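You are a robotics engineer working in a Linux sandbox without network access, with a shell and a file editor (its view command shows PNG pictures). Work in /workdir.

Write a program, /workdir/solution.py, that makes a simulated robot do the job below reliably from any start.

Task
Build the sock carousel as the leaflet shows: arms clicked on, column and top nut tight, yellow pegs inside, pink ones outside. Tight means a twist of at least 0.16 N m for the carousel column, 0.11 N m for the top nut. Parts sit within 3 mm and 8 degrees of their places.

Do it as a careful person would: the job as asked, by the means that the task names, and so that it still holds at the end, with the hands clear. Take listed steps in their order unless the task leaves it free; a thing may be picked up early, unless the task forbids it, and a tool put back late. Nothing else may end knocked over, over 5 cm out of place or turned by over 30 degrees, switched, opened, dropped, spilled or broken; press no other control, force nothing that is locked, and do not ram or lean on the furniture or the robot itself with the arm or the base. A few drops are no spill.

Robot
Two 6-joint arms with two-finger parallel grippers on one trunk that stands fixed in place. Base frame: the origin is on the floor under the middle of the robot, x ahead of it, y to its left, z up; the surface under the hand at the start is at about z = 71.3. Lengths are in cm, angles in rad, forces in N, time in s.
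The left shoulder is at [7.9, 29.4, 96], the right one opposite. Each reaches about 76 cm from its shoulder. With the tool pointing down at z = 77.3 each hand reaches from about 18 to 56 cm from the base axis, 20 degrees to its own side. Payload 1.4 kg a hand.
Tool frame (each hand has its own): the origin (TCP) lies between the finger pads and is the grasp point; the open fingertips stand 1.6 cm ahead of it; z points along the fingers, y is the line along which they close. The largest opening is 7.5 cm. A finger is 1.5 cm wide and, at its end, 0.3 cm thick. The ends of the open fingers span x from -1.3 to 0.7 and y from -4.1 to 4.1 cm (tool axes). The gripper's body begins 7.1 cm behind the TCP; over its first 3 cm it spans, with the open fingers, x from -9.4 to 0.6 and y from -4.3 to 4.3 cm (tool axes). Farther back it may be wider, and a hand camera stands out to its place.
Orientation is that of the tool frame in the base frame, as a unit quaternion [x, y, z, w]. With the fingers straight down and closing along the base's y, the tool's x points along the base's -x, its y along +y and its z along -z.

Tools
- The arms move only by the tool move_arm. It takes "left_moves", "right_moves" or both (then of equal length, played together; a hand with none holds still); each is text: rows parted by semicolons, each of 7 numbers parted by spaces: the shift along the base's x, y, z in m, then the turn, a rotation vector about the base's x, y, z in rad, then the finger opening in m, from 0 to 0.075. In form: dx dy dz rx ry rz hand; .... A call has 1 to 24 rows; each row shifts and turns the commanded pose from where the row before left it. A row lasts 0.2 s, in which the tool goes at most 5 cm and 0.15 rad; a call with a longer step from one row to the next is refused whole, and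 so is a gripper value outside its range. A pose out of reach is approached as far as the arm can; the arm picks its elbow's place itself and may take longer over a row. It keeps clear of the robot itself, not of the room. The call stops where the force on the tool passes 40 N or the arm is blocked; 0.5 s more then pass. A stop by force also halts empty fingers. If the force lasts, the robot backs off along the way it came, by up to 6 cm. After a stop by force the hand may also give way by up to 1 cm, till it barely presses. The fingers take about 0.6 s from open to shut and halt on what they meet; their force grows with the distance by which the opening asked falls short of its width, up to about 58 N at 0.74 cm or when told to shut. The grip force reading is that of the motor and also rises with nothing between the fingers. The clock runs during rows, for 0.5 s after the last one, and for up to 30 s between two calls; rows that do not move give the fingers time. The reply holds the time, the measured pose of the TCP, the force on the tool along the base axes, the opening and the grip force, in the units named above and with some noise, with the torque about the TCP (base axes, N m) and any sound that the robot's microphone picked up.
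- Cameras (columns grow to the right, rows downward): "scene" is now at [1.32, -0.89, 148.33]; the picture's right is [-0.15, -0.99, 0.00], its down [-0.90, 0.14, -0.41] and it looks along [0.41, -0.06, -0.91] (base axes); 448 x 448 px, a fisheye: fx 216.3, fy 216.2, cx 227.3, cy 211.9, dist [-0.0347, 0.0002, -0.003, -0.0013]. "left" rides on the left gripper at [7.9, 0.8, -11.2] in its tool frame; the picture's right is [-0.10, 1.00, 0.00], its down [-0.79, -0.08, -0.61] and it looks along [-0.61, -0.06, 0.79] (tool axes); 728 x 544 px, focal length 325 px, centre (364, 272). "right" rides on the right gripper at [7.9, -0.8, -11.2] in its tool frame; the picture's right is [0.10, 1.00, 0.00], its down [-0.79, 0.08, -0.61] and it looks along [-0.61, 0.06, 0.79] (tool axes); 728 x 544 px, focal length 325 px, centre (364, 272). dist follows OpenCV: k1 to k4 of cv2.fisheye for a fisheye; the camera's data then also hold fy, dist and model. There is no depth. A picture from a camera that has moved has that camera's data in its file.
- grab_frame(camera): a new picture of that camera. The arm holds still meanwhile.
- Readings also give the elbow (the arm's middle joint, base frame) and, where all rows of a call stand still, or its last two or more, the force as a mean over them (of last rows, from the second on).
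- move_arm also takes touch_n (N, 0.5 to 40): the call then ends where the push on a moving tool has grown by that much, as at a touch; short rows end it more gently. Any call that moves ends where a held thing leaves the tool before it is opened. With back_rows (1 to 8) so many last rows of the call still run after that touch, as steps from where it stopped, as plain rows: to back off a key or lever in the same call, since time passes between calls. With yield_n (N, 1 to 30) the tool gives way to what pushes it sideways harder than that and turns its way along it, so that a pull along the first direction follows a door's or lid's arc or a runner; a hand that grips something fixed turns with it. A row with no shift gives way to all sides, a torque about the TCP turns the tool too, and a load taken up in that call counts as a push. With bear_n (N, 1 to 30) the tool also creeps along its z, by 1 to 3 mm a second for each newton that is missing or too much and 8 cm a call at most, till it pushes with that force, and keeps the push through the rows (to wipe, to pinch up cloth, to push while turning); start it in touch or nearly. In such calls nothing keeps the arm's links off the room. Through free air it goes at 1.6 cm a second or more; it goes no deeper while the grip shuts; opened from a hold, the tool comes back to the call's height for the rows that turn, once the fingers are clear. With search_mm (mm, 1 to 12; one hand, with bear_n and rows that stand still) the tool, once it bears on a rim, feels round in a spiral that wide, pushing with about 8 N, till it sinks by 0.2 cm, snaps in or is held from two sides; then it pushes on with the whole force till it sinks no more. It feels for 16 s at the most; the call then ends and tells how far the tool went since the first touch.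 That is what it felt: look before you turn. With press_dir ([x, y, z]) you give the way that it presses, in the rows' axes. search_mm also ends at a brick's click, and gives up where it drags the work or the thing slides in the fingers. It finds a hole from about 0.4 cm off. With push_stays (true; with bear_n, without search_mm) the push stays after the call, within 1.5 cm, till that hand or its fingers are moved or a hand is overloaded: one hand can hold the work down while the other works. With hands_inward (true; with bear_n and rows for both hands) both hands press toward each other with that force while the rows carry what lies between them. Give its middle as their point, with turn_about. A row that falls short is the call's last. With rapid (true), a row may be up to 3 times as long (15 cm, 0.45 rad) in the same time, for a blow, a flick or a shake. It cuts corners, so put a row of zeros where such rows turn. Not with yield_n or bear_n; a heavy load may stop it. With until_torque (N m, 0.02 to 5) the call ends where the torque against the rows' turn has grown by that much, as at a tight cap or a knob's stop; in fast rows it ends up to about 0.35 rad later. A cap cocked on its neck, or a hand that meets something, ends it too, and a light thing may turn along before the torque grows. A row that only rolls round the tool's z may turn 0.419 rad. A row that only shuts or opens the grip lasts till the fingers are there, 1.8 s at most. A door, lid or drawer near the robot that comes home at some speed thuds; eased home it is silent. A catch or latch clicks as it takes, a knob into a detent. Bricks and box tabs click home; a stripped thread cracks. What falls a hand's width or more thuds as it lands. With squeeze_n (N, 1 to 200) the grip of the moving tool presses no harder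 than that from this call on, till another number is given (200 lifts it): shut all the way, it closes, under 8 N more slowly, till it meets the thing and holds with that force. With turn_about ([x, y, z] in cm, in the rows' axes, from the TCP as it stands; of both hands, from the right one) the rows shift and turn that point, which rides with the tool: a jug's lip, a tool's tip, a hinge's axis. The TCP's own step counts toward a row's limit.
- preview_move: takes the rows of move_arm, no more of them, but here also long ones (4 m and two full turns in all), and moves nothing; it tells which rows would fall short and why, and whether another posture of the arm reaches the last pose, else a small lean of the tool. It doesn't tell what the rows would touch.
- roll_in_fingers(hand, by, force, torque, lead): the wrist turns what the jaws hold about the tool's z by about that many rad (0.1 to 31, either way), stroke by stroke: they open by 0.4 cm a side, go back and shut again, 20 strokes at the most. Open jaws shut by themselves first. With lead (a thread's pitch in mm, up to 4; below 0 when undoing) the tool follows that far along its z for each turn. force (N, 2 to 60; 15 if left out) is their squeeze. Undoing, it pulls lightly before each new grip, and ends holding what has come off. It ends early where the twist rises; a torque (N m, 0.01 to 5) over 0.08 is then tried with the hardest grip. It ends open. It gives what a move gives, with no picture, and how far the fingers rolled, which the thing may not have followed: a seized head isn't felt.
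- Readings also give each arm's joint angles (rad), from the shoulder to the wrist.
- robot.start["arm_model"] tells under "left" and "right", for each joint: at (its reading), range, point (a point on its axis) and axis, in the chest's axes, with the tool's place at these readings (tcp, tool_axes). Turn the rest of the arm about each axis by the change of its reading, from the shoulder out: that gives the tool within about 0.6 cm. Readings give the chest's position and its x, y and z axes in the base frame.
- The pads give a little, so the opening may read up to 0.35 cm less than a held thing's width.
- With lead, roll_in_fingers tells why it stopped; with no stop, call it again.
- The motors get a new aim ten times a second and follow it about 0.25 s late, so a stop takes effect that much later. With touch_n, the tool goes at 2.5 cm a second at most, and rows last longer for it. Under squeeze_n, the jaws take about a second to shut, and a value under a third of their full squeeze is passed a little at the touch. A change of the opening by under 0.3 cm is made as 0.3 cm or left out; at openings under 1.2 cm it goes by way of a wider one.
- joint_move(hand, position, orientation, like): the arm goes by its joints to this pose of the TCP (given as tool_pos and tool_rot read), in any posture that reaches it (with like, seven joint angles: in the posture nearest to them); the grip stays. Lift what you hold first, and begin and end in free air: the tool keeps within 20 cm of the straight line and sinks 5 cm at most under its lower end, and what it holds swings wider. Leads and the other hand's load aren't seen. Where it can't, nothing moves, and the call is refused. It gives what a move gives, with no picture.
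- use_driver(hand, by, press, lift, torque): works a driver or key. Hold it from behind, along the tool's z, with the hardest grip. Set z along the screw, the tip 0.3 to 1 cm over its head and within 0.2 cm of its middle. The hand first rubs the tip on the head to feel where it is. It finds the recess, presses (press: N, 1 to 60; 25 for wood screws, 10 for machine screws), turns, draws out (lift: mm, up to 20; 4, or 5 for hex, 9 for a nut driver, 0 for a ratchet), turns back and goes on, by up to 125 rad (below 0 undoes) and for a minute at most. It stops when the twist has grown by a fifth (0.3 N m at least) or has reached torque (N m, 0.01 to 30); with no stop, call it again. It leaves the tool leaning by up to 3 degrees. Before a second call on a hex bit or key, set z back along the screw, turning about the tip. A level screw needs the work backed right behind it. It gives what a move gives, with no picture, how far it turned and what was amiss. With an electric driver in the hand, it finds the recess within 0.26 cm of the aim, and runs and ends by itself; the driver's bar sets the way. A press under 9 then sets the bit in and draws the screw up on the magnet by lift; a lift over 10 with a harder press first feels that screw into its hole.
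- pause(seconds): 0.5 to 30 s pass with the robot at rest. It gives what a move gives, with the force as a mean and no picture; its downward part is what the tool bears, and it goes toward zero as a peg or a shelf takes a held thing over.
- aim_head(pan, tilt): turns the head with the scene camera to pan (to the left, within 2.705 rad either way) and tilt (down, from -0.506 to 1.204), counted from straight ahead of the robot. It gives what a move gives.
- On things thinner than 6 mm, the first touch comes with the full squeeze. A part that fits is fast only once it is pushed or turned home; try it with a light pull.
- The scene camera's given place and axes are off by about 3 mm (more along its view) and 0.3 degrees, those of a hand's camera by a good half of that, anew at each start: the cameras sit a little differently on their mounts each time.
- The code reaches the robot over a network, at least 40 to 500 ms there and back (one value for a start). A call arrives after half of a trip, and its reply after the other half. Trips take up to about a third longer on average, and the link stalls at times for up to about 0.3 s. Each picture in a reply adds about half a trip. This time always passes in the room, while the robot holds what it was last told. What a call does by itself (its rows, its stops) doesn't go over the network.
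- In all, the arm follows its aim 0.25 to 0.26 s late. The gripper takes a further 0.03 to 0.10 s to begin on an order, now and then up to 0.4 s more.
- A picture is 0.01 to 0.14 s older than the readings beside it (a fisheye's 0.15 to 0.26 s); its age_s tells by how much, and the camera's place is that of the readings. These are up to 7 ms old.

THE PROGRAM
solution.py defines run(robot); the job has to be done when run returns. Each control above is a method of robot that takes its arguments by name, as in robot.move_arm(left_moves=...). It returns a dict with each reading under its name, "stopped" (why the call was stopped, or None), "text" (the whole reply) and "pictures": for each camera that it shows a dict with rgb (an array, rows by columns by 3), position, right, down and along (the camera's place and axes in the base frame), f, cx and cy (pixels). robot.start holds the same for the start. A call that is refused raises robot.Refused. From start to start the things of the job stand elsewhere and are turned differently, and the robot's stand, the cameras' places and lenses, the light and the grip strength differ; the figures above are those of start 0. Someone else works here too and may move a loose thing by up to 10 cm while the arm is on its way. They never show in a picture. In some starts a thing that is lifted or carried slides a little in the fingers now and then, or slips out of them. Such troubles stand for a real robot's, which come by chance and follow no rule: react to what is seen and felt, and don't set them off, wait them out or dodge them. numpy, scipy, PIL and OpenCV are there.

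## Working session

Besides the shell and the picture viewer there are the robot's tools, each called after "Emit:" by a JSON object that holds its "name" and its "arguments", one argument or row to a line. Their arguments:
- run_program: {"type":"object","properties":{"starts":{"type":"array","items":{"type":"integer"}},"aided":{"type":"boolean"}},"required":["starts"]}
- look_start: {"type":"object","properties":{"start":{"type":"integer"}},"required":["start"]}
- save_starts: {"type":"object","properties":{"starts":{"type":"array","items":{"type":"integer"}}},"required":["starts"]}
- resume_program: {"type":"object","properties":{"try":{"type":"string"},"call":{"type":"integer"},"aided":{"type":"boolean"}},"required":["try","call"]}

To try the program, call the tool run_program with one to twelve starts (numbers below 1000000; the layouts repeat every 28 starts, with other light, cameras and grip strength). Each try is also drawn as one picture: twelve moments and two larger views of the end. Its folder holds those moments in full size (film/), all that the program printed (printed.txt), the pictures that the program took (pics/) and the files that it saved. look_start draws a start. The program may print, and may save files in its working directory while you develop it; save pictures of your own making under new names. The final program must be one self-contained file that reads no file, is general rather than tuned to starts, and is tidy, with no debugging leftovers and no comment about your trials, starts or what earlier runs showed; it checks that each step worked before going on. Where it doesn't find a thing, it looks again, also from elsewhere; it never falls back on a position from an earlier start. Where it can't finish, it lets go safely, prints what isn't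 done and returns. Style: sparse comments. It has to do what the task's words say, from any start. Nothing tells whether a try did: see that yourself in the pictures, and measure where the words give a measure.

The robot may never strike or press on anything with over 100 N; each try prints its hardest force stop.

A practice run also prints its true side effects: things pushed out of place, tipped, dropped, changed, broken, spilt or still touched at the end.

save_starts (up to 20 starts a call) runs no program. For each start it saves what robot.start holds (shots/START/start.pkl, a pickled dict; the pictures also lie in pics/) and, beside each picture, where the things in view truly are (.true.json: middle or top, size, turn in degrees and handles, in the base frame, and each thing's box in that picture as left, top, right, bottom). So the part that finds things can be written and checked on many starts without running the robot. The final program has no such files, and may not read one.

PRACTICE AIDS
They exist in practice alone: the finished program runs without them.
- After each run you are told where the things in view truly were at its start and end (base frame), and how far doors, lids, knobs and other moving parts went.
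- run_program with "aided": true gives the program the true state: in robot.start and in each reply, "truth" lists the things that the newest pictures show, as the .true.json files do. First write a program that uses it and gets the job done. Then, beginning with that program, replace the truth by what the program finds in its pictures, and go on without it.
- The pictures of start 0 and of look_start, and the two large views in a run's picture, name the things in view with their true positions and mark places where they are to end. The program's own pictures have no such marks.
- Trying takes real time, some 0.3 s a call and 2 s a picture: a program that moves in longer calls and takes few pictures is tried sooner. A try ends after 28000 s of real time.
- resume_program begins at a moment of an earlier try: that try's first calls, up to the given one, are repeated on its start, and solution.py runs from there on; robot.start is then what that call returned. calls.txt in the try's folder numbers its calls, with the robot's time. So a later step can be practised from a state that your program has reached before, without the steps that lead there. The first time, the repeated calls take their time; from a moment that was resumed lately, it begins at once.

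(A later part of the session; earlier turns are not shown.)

```bash
cd /workdir && sed -n 1,95p dev/src/e_space.py; cat dev/src/g_job.py
```

```text
# ---------------------------------------------------------------- free space

def skin(solid, sides, spacing):
    """Points over the side faces of a lofted solid."""
    levels, points = solid.reshape(-1, sides, 3), []
    for low, high in zip(levels, levels[1:]):
        for outline in np.linspace(low, high, int(np.ceil(abs(high[0, 2] - low[0, 2]) / spacing)) + 1):
            for a, b in zip(outline, np.roll(outline, -1, 0)):
                points.append(np.linspace(a, b, int(np.ceil(length(b - a) / spacing)), endpoint=False))
    points = np.vstack(points)
    return points[np.unique(np.round(points / (0.4 * spacing)), axis=0, return_index=True)[1]]


def cloud(shape, spacing):
    return np.vstack([skin(solid, (solid[:, 2] == solid[0, 2]).sum(), spacing) for solid in shape.solids])


def box_points(low, high, spacing):
    ticks = [np.linspace(a, b, int(np.ceil((b - a) / spacing)) + 1) for a, b in zip(low, high)]
    points = np.stack(np.meshgrid(*ticks), -1).reshape(-1, 3)
    return points[((points == low) | (points == high)).any(1)]


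FINGER_POINTS = {side: np.vstack([skin(solid, 4, spacing) for solid, spacing in zip(finger.solids, (0.6, 0.8, 1.1, 1.6))])
                 for side, finger in FINGERS.items()}
BODY_POINTS = np.vstack([box_points((-10.3, -5, -8.6), (0.6, 5, -5.9), 1.7),
                         carry(pose([8.6, 0, -12], -0.66 * Y), box_points((-1.25, -2.1, -1.25), (1.25, 2.1, 1.25), 1.4)),
                         np.linspace((-1, 0, -13), (7, 0, -12), 6),
                         *[ring(3.2, z, 8) - 4.4 * X for z in (-11, -14, -17)]])
MOTOR_POINTS = box_points((-10.5, -3.2, -4.5), (3.2, 3.2, 2.3), 3.5)
GUARDED_POINTS = np.vstack([(9.6, 0, -11.5), *(np.linspace((0.2, 3.9 * side, 1.3), (x, 6 * side, -6.3), 4)
                                               for side in (-1, 1) for x in (0.3, -8.9))])
SIGHT_LINES = np.linspace([(7.9, 0, -17), (7.9, 0, -13.6)], (1.5, 0, -2), 14).reshape(-1, 3)
BALL = 4 * np.array([X, -X, Y, -Y, -Z])
WIDE = 7.5
TRUNK = np.array([16.2, 43.5, 86.5])
CHEST = Shape().solid(oblong(15.6, 42, 0), oblong(15.6, 42, 85.3))
MARGINS = (0.1, 0.3, 0.6, 1.0, 2.0)


def hand_points(opening, *more):
    return np.vstack([points + side * opening / 2 * Y for side, points in FINGER_POINTS.items()] + [BODY_POINTS, *more])


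def pad_points(opening):
    return np.vstack([points[points[:, 1] == 0][::2] + side * opening / 2 * Y for side, points in FINGER_POINTS.items()])


def arm_points(links, points):
    limbs = [carry(links[3], BALL)] + [point(links[2], share * FOREARM * Z)[..., None, :] + BALL for share in (0.4, 0.7)]
    return np.concatenate([carry(links[-1], points), carry(links[4], MOTOR_POINTS)] + limbs, -2)


class Heights:
    """The height of whatever stands on each spot, widened by each of MARGINS."""
    STEP, CORNER, SIZE = 0.2, np.array([-20.0, -95.0]), (600, 900)

    def __init__(self, ground, bodies=()):
        self.top = ground.copy()
        for shape, frame in bodies:
            for solid in shape.solids:
                points = carry(frame, solid)
                cells = (points[:, :2] - self.CORNER) / self.STEP
                low = np.floor(cells.min(0)).astype(int).clip(0, np.array(self.SIZE) - 1)
                patch = self.top[low[0]:int(cells[:, 0].max()) + 2, low[1]:int(cells[:, 1].max()) + 2]
                mask = np.zeros(patch.shape, np.uint8)
                if mask.size:
                    cv2.fillConvexPoly(mask, cv2.convexHull(np.int32((cells - low)[:, ::-1] * 16)), 1, cv2.LINE_8, 4)
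                    patch[mask > 0] = np.maximum(patch[mask > 0], points[:, 2].max())
        self.layers = np.array([cv2.dilate(self.top, cv2.getStructuringElement(
            cv2.MORPH_ELLIPSE, (2 * int(margin / self.STEP + 0.1) + 1,) * 2)) for margin in MARGINS])

    @classmethod
    def ground(cls, room, arms):
        spots = np.dstack(np.meshgrid(*map(np.arange, cls.SIZE), indexing='ij')) * cls.STEP + cls.CORNER
        table, sheet = ((spots - frame[:2, 3]) @ frame[:2, :2] for frame in (room.table, room.leaflet))
        top = np.where((table[..., 0] < room.low[0] - 8) | (table[..., 1] > room.high[1] + 2), TABLE + 5, TABLE)
        leaning = (sheet[..., 0] > -0.4) & (sheet[..., 1] > -LEAFLET_HALF - 0.5)
        slope = TABLE + np.minimum(0.7 + LEAFLET_TOP / LEAFLET_DEPTH * sheet[..., 0], 30)
        top[leaning] = np.maximum(top, slope)[leaning]
        top[(table[..., 0] > room.high[0] - 0.5) | (table[..., 1] < room.low[1] + 0.5)] = 250
        top[(np.abs(spots) < TRUNK[:2]).all(-1)] = TRUNK[2]
        for arm in arms:
            top[length(spots - arm.shoulder[:2, 3]) < 6] = 100
        top[length(spots) < 8.5] = 250
        return np.float32(top)

    def free(self, points):
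        """For each of MARGINS, which of the points keep clear by it."""
        cells = np.round((points[..., :2] - self.CORNER) / self.STEP).astype(int).clip(0, np.array(self.SIZE) - 1)
        index = cells[..., 0] * self.SIZE[1] + cells[..., 1]
        for margin, layer in zip(MARGINS, self.layers):
            top = layer.ravel()[index]
            yield margin, points[..., 2] > top + np.where(top > TABLE, margin, min(margin, 0.1))

# ---------------------------------------------------------------- the job

def tool_pose(at, facing, tilt=0.0, roll=0.0):
    """Fingers down, leaning their tips by tilt toward the heading facing, and rolled about themselves."""
    return pose(at) @ about(Z, facing) @ about(Y, PI - tilt) @ about(Z, roll)


PARKED = np.array([-1.2, -0.15, 1.8, 1.49, 0, 0])


class Workplace:
    def __init__(self, robot):
        self.robot, self.random = robot, np.random.default_rng(1)
        self.hands = [Hand(robot, name) for name in ('left', 'right')]
        self.carousel, self.tight, self.doubt = None, set(), 0
        for hand in self.hands:
            hand.anchor()
            hand.swing(np.r_[hand.aim[0], PARKED[1:]], self.parking(hand))
        robot.aim_head(pan=-0.15, tilt=0.95)
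        self.room = Room(self.overview())
        self.ground = Heights.ground(self.room, self.hands)
        self.map = Map(self.room, self.hands)

    def overview(self):
        plan = plan_view(self.robot.grab_frame(camera='scene')['pictures']['scene'])
        plan.view = View(None, None, None, plan.camera)
        return plan

    def loose(self, kind):
        return kind.count - (self.carousel.count(kind) if self.carousel else 0)

    @staticmethod
    def parking(hand):
        return PARKED * [hand.side, 1, 1, 1, 1, 1]

    def heights(self, *without):
        bodies = [(BERTH if part.kind in PEGS.values() and part.upright and part.frame[2, 3] < TABLE + 0.3 else part.kind.shape,
                   part.frame) for part in self.map.parts if part not in without]
        return Heights(self.ground, bodies + (self.carousel.bodies() if self.carousel else []))

    @staticmethod
    def route(hand, goal, points, heights, margin):
        """Stops on a free way to goal: straight if it can be, else over higher or drawn-in postures."""
        def clear(a, b):
            path = hand.paced(a, b, 1.5)
            need = np.full(len(path), margin)
            need[:4], need[-4:] = min(margin, ends.get(id(a), margin)), min(margin, ends.get(id(b), margin))
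            return (heights.arm_clearance(hand, path, points) >= np.maximum(need, MARGINS[0])).all()

        def above(joints):
            lifted = [hand.joints_for(shifted(hand.tool(joints), rise * Z)) for rise in (4, 9, 15)]
            raised = [joints - [0, bend, 0, 0, 0, 0] for bend in (0.15, 0.35)]
            drawn = [np.r_[joints[0], lift, 1.55, 1.3, 0, joints[5]] for lift in (0.1, -0.3)]
            return [joints] + [stop for stop in lifted + raised + drawn if hand.leeway(stop) > 0.02 and clear(joints, stop)]
        start = hand.joints.copy()
        ends = {id(joints): float(heights.arm_clearance(hand, joints[None], points)[0]) for joints in (start, goal)}
        if clear(start, goal):
            return [goal]
        pairs = [(a, b) for b in above(goal) for a in above(start)]
        for a, b in sorted(pairs, key=lambda ab: length(ab[0] - start) + length(ab[0] - ab[1]) + length(ab[1] - goal)):
            if clear(a, b):
                return [stop for stop in (a, b) if stop is not start and stop is not goal] + [goal]
        return None

    @staticmethod
    def draw_clear(hand, points, heights):
        """Takes an arm that has no room, or a load from under the carousel's arms, out into the open."""
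        steps = np.arange(1, 13)[:, None]
        ways = np.vstack([outward(yaws(16, 2 * PI)), 0 * Z])[:, None] * steps + np.minimum(steps, 2) * Z
        joints = hand.joints_for(shifted(hand.here, ways))
        costs = 1 + heights.crowding(arm_points(hand.links(np.nan_to_num(joints)), points))
        costs = np.where(hand.leeway(joints) > -0.02, costs, np.inf).cumsum(1)
        costs[heights.arm_clearance(hand, joints, points) < 0.6] = np.inf
        way, step = np.unravel_index(costs.argmin(), costs.shape)
        if np.isfinite(costs[way, step]):
            hand.follow(joints[way, :step + 1])

    def park(self, hands):
        for hand in hands:
            if np.abs(hand.aim - self.parking(hand)).max() > 0.15:
                self.go(hand, self.parking(hand))
            hand.anchored = False

    def travel(self, hand, goal, opening=None):
        self.park([other for other in self.hands if other is not hand])
        self.go(hand, goal, opening)

    def go(self, hand, goal, opening=None):
        if not hand.anchored:
            hand.anchor()
        hand.leads, heights, points = hand.usual_leads, self.heights(), hand.points()
        if opening is not None:
            points = hand_points(min(opening, WIDE))
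            swept = np.vstack([hand_points(width) for width in np.linspace(hand.width, min(opening, WIDE), 6)])
            for _ in range(3):
                if heights.clearance(carry(hand.here, swept)) < 0.6:
                    hand.lift(2.5)
        if not heights.arm_clearance(hand, hand.joints[None], points)[0]:
            self.draw_clear(hand, points, heights)
        if hand.leeway(goal) < -0.02:
            raise Trouble('the %s arm does not reach so far' % hand.name)
        stops = next(filter(None, (self.route(hand, goal, points, heights, margin) for margin in (2.0, 1.0, 0.6))), None)
        if not stops:
            raise NoWay('no free way for the %s arm' % hand.name)
        if not hand.swing(*stops, opening=opening):
            raise Trouble('the %s arm was stopped: %s' % (hand.name, hand.reply['stopped']))

    def take_in(self, picture, slack):
        scene = picture.covered(self.carousel.pieces() if self.carousel else [], 0.2)
        blocks = detect(scene, self.room, slack, [BLOCK], [])
        known = [block for block in blocks if block.score > 0.7] or self.map.sure(BLOCK) * (slack < 1)
        behind = scene.covered([(BLOCK.shape, block.frame) for block in known], 0)
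        kinds = [kind for kind in KINDS[:-1] if self.loose(kind)]
        strays = [kind for kind in kinds if slack < 1
                  and sum(part.merit > 0.75 and not part.perched for part in self.map.of(kind)) < self.loose(kind)]
        self.map.absorb(scene, detect(behind, self.room, slack, kinds, strays) + blocks, slack)
        self.map.adjust()
        self.map.prune(self.loose)
        return scene

    def scan(self, hand):
        known = sum(view.arm is hand and len(view.notes) > 1 for view in self.map.views)
        return self.take_in(hand.look(), 1.0 if known < 2 else 0.6 if known < 5 else 0.25)

    def look_from(self, hand, joints):
        try:
            self.travel(hand, joints)
        except NoWay:
            return
        self.scan(hand)

    def viewpoints(self, hand, spots, weights, size):
        """Free postures that look toward these spots, and which of the spots each one shows."""
        rng = self.random
        aims = rng.choice(spots, size, p=weights / weights.sum()) + rng.normal(size=(size, 3)) * [4, 4, 0]
        tools = (tool_pose(aims, heading(aims - hand.shoulder[:3, 3]), rng.uniform(-0.15, 0.95, size))
                 @ about(X, rng.normal(0, 0.25, size)) @ about(Z, rng.uniform(-1.7, 1.7, size))
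                 @ pose(np.outer(rng.uniform(11, 20, size), -Z)))
        joints = hand.joints_for(tools)
        joints = joints[(hand.leeway(joints) > 0.06) & (tools[:, 2, 3] > TABLE + 10)]
        joints = joints[self.heights().arm_clearance(hand, joints + [0, 0.06, 0, 0, 0, 0], hand_points(WIDE)) >= 2]
        local = carry(inverse(hand.camera(joints, 0.0, hand.errors)), spots)
        across, down = (local[..., k] / np.maximum(local[..., 2], 0.1) for k in (0, 1))
        return joints, (np.abs(across) < 0.9) & (down > -0.7) & (down < -0.05) & (local[..., 2] < 33)

    def survey(self, hand, count):
        """Looks at the table from varied postures, chosen to show many parts and to tell the arm's errors apart."""
        looks = np.array([part.looks for part in self.map.parts], float)
        joints, shows = self.viewpoints(hand, np.array([part.middle for part in self.map.parts]), 1 + 0 * looks, 1500)
        trials = hand.errors + np.vstack([np.zeros(len(ERROR_SPREAD)), np.diag(ERROR_SPREAD) * 1e-3])
        cameras = hand.camera(joints[:, None], 0.0, trials)
        slopes = gap(cameras[:, 1:], cameras[:, :1]) * 1e3 * [1, 1, 1, 25, 25, 25] / 0.15
        slopes *= (np.minimum(shows.sum(1), 4)[:, None, None] / 4) ** 2
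        known, chosen = np.eye(len(ERROR_SPREAD)), []
        for _ in range(count):
            gain = np.linalg.slogdet(np.eye(6) + np.swapaxes(slopes, 1, 2) @ np.linalg.inv(known) @ slopes)[1]
            best = np.argmax(gain + shows @ (1.5 / (1 + looks) ** 2))
            known, looks = known + slopes[best] @ slopes[best].T, looks + shows[best]
            chosen.append(best)
        for step in range(count):
            best = min(chosen, key=lambda k: -shows[k].sum() if step < 2 else length(joints[k] - hand.aim))
            chosen.remove(best)
            self.look_from(hand, joints[best])

    def search(self, kind, count, looks):
        """Looks round the table until so many parts of this kind are known, first where the head sees their colour."""
        if len(self.map.sure(kind)) >= count:
            return True
        self.park(self.hands)
        plan = self.take_in(self.overview(), 0.3)
        plan = plan.covered([(part.kind.shape, part.frame) for part in self.map.parts if part.looks and part.merit > 0.5], 0.7)
        spots = box_points((10, -85, TABLE + 1), (85, 45, TABLE + 1), 2.5)
        spots = spots[self.room.holds(spots, 0.5)]
        colour = cv2.blur(np.float32(plan.masks[kind.colour] & plan.free & ~plan.draw(LEAFLET, self.room.leaflet)), (17, 17))
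        weights = 0.004 + colour[plan.index(spots)]
        for hand in self.hands:
            weights += 0.03 * np.exp(-(length((spots - hand.last_held)[:, :2]) / 12) ** 2)
        for part in self.map.of(kind):
            weights += 0.3 * (part not in self.map.sure(kind)) * np.exp(-(length((spots - part.middle)[:, :2]) / 3) ** 2)
        for _ in range(looks):
            options = [(hand, *view) for hand in self.hands for view in zip(*self.viewpoints(hand, spots, weights, 300))]
            hand, joints, shows = max(options, key=lambda option: option[2] @ weights)
            self.look_from(hand, joints)
            weights[shows] *= 0.35
            trace('search', kind.name, len(self.map.sure(kind)), count)
            if len(self.map.sure(kind)) >= count:
                return True
        return False

    @staticmethod
    def access(hand, frames, grips, heights, picking, rise=4.0):
        """For each grip, the cost of the best of these part poses (inf if none can be served), and that pose."""
        tools = (frames[:, None] @ grips.frames).reshape(-1, 4, 4)
        ways = -6 * tools[:, :3, 2] if picking else np.tile(rise * Z, (len(tools), 1))
        joints = hand.joints_for(shifted(tools[:, None], ways[:, None] * np.array([[0], [0.25], [0.6], [1]])))
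        leeway = hand.leeway(joints).min(1).reshape(len(frames), -1)
        joints = joints.reshape(*leeway.shape, 4, 6)
        guess = 0.04 / np.maximum(leeway, 1e-3) + 0.1 * (joints[..., 0, 4:] ** 2).sum(-1) + 0.1 / (joints[..., 2].min(-1) - 0.3) ** 2
        for failure in hand.failures:
            guess += 6 * np.exp(-(length(joints[..., 0, :] - failure) / 0.3) ** 2)
        guess[leeway < 0.015] = np.inf
        if picking or not grips.widths.any():
            guess += 2.5 * (heights.clearance(carry(tools, SIGHT_LINES)) == 0).reshape(guess.shape)
        costs = np.full(len(grips.widths), np.inf)
        chosen = np.zeros(len(costs), int)
        for k, opening in enumerate(grips.openings(1.8 if picking else 1.1)):
            points = hand_points(opening, pad_points(grips.widths[k]))
            order = np.argsort(guess[:, k])[:np.isfinite(guess[:, k]).sum()]
            order = order[heights.clearance(carry(tools.reshape(*leeway.shape, 4, 4)[order, k], points)) > 0]
            for batch in np.array_split(order, len(order) // 6 + 1):
                if len(batch) and guess[batch[0], k] + 0.15 < costs[k]:
                    room = heights.arm_clearance(hand, joints[batch, k], points).min(1)
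                    total = np.where(room > 0, guess[batch, k] + 0.3 / (room + 0.05), np.inf)
                    if total.min() < costs[k]:
                        costs[k], chosen[k] = total.min(), batch[total.argmin()]
        return costs, frames[chosen]

    def free_spots(self, heights, radius):
        """Places on the table with room round them, those in easy reach of both arms first."""
        room = cv2.distanceTransform(np.uint8(heights.top <= TABLE), cv2.DIST_L2, 5)[::5, ::5] * heights.STEP
        spots = np.c_[np.argwhere(room > -1) * 5 * heights.STEP + heights.CORNER, np.full(room.size, TABLE)]
        reach = np.array([length((spots - hand.shoulder[:3, 3])[:, :2]) for hand in self.hands])
        score = np.minimum(room.ravel(), radius + 4) - 0.2 * np.abs(reach.min(0) - 36) - 0.1 * reach.max(0)
        score -= 0.5 * np.maximum(0, 28 - spots[:, 0])
        score[(room.ravel() < radius + 0.5) | (reach.min(0) > 56) | ~self.room.holds(spots, radius + 1.5)] = -np.inf
        chosen = []
        while np.isfinite(score.max()) and len(chosen) < 14:
            chosen.append(spots[score.argmax()])
            score[length(spots - chosen[-1]) < 5] = -np.inf
        return chosen

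    def stages(self, kind, source, heights):
        """Poses in which a part from source can be set down on the way: standing, or lying as it does."""
        here = point(source, kind.shape.middle)
        rests = [rest for rest, _, _ in kind.rests if rest[2, 2] > 0.9 or abs(rest[2, :3] @ source[2, :3]) > 0.7]
        spots = self.free_spots(heights, 2.5) + [here] * bool(self.room.holds(here, 3))
        shape = cloud(kind.shape, 0.8)
        for spot in spots:
            for rest in rests:
                upright = rest[2, 2] > 0.9
                for yaw in yaws(1 if upright and kind in (COLUMN, HUB, NUT) else 12, 2 * PI)[:6 if upright and kind.fold == 2 else 12]:
                    frame = lying_at(kind, rest, yaw, spot)
                    points = carry(frame, shape)
                    if heights.clearance(points + 0.2 * Z) >= 1 and self.room.holds(points, 1.5).all():
                        yield frame

    def pick_costs(self, hand, part, grips, heights):
        """Like access; a peg or a lying column may also be gripped askew, since the pads turn it true."""
        sources, levels = variants(part.kind, part.frame), np.round(point(grips.frames, 0.9 * Z)[:, 2]) * (not part.upright)
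        costs, chosen = self.access(hand, sources, grips, heights, True)
        fees = (1.3, 3.5, 7, 9)[:4 if grips is PEG_CARRIES else 2]
        fees = fees if part.kind in PEGS.values() else (5, 7) * (part.kind is COLUMN and not part.upright)
        for (turn, fee), level in product(zip((0.3, 0.5, 0.65, 0.8), fees), set(levels[grips.widths < 5])):
            if (costs + grips.costs).min() > fee + 1:
                rows, pivot = np.flatnonzero((levels == level) & (grips.widths < 5)), point(part.frame, level * Z)
                frames = np.vstack([pose(pivot, side * turn * Z) @ pose(-pivot) @ sources for side in (-1, 1)])
                askew, turned = self.access(hand, frames, grips[rows], heights, True)
                better = askew + fee < costs[rows]
                costs[rows[better]], chosen[rows[better]] = askew[better] + fee, turned[better]
        return costs, chosen

    def direct(self, part, ends, heights):
        """The moves that take a part straight to one of the ends, which are moves without a source."""
        for hand in self.hands:
            own = [end for end in ends if end.hand is hand]
            if own:
                grips = sum((end.grip for end in own[1:]), own[0].grip)
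                for end, cost, source in zip(own, *self.pick_costs(hand, part, grips, heights)):
                    if np.isfinite(cost):
                        yield replace(end, cost=end.cost + cost, part=part, source=source)

    def holds_on(self, part, heights):
        """For each hand, the best grips that it can take on a part where it lies, with their costs and sources."""
        grips = PEG_CARRIES if part.kind in PEGS.values() and part.upright else CARRIES[part.kind]
        for hand in self.hands:
            costs, sources = self.pick_costs(hand, part, grips, heights)
            order = np.argsort(costs + grips.costs)[:min(10, np.isfinite(costs).sum())]
            if len(order):
                yield hand, grips[order], (costs + grips.costs)[order], sources[order]

    def detours(self, part, onward):
        """Moves that set a part down elsewhere; onward gives the cost of going on from a pose."""
        kind, heights = part.kind, self.heights(part)
        holds = list(self.holds_on(part, heights))
        stages = list(self.stages(kind, part.frame, heights)) if holds else []
        moves, fee = [], DETOUR - 0.3 + 3 * (kind in PEGS.values())
        for index in self.random.permutation(len(stages))[:150]:
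            options = []
            for hand, grips, costs, sources in holds:
                down, targets = self.access(hand, variants(kind, stages[index]), grips, heights, False)
                k = np.argmin(costs + 2 * down)
                options.append(Move(fee + costs[k] + 2 * down[k], part, hand, grips[[k]], sources[k], targets[k]))
            move = min(options, key=lambda option: option.cost)
            if np.isfinite(move.cost):
                moves.append(replace(move, cost=move.cost + onward(move.target)))
            if sum(move.cost < FAR for move in moves) >= 10:
                break
        return moves

    def remoteness(self, place):
        return abs(min(length((place - hand.shoulder[:3, 3])[:2]) for hand in self.hands) - 42)

    def drags(self, part, heights):
        """Moves that slide a part over the table with the shut fingertips; a peg is laid down by that."""
        if part.kind not in HANDLES or part.perched:
            return
        body, points = carry(part.frame, cloud(part.kind.shape, 0.8)) + 0.2 * Z, hand_points(0)
        ways = outward(yaws(18, 2 * PI))[:, None] * np.arange(1, 13)[:, None]
        swept = body + ways[:, :, None]
        free = (heights.clearance(swept) >= np.minimum(0.1 * np.arange(1, 13), 0.6)) & self.room.holds(swept, 0).all(-1)
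        for hand, handle in product(self.hands, HANDLES[part.kind]):
            grips, spots = handle.grips, carry(part.frame, handle.spots)
            for spot in spots[(spots[:, 2] > part.middle[2] + 0.2 * (not part.upright)) & (handle.upright == part.upright)]:
                behind = ways[:, 0] @ unit((part.middle - spot) * (X + Y))
                rows = np.flatnonzero(free[:, 2] & (behind > (0.85 if handle.hooks else -2)))
                if not len(rows) or length((spot - hand.shoulder[:3, 3])[:2]) > 79:
                    continue
                costs, sources = self.access(hand, pose(spot) @ about(Z, yaws(24, 2 * PI)), grips, heights, False)
                for k in np.argsort(costs + grips.costs)[:min(2, np.isfinite(costs).sum())]:
                    joints = hand.joints_for(shifted(sources[k] @ grips.frames[k], ways[rows] - 0.4 * handle.hooks * Z))
                    room = np.minimum.accumulate(heights.arm_clearance(hand, joints, points) * free[rows], 1)
                    for row, step in np.argwhere(room > 0):
                        if step + 1 in handle.spans:
                            cost = handle.cost + costs[k] + grips.costs[k] + 0.3 / (room[row, step] + 0.05)
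                            cost += (1 - handle.share) * (3 - behind[rows[row]] + self.random.random())
                            target = shifted(sources[k], ways[rows[row], step])
                            yield Move(cost, part, hand, grips[[k]], sources[k], target, handle=handle)

    def shifts(self, part, onward):
        """The most promising drags, with the cost of going on."""
        best = {}
        for move in sorted(self.drags(part, self.heights(part)), key=lambda option: -option.cost):
            best[tuple(np.round(move.way, 1))] = move
        moves = sorted(best.values(), key=lambda move: move.cost + 0.3 * self.remoteness(part.middle + move.way))
        return [replace(move, cost=move.cost + onward(shifted(part.frame, move.way))) for move in moves[:24]]

    def outlook(self, part):
        """A function that tells how hard the part is to grip in a pose, once all is gone but the finished carousel."""
        heights = Heights(self.ground, [(ENVELOPE, self.carousel.frame)] + [(BLOCK.shape, block.frame) for block in self.map.of(BLOCK)])
        return lambda frame: min((costs[0] for _, _, costs, _ in self.holds_on(replace(part, frame=frame), heights)), default=FAR)

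    def clearings(self, part):
        """Moves that take a neighbour out of the way of a part that no hand can get at."""
        def is_free(*gone):
            heights = self.heights(part, *gone)
            return any(self.holds_on(part, heights)) or any(
                self.remoteness(part.middle + move.way) < self.remoteness(part.middle) - 2 for move in self.drags(part, heights))
        blockers = [other for other in self.map.parts if other is not part and other.kind in GRIPS
                    and length(other.middle - part.middle) < 24]
        if not is_free(*blockers):
            return []
        for other in sorted(blockers, key=lambda other: -length(other.middle - part.middle)):
            if is_free(*(rest for rest in blockers if rest is not other)):
                blockers.remove(other)
        moves = []
        for other in blockers:
            outlook = self.outlook(other)
            moves += self.detours(other, lambda frame: outlook(frame) + max(0, 22 - length(frame[:3, 3] - part.middle)))
        return moves


DETOUR, SPIN, FAR = 2.0, 1.2, 30.0
BERTH = Shape().solid(*rounded_box((1.4, 1.1, 1.0), 0.6, PEG_TOP - 0.65))
ENVELOPE = Shape().solid(ring(11.3, 0), ring(11.3, 15))
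```

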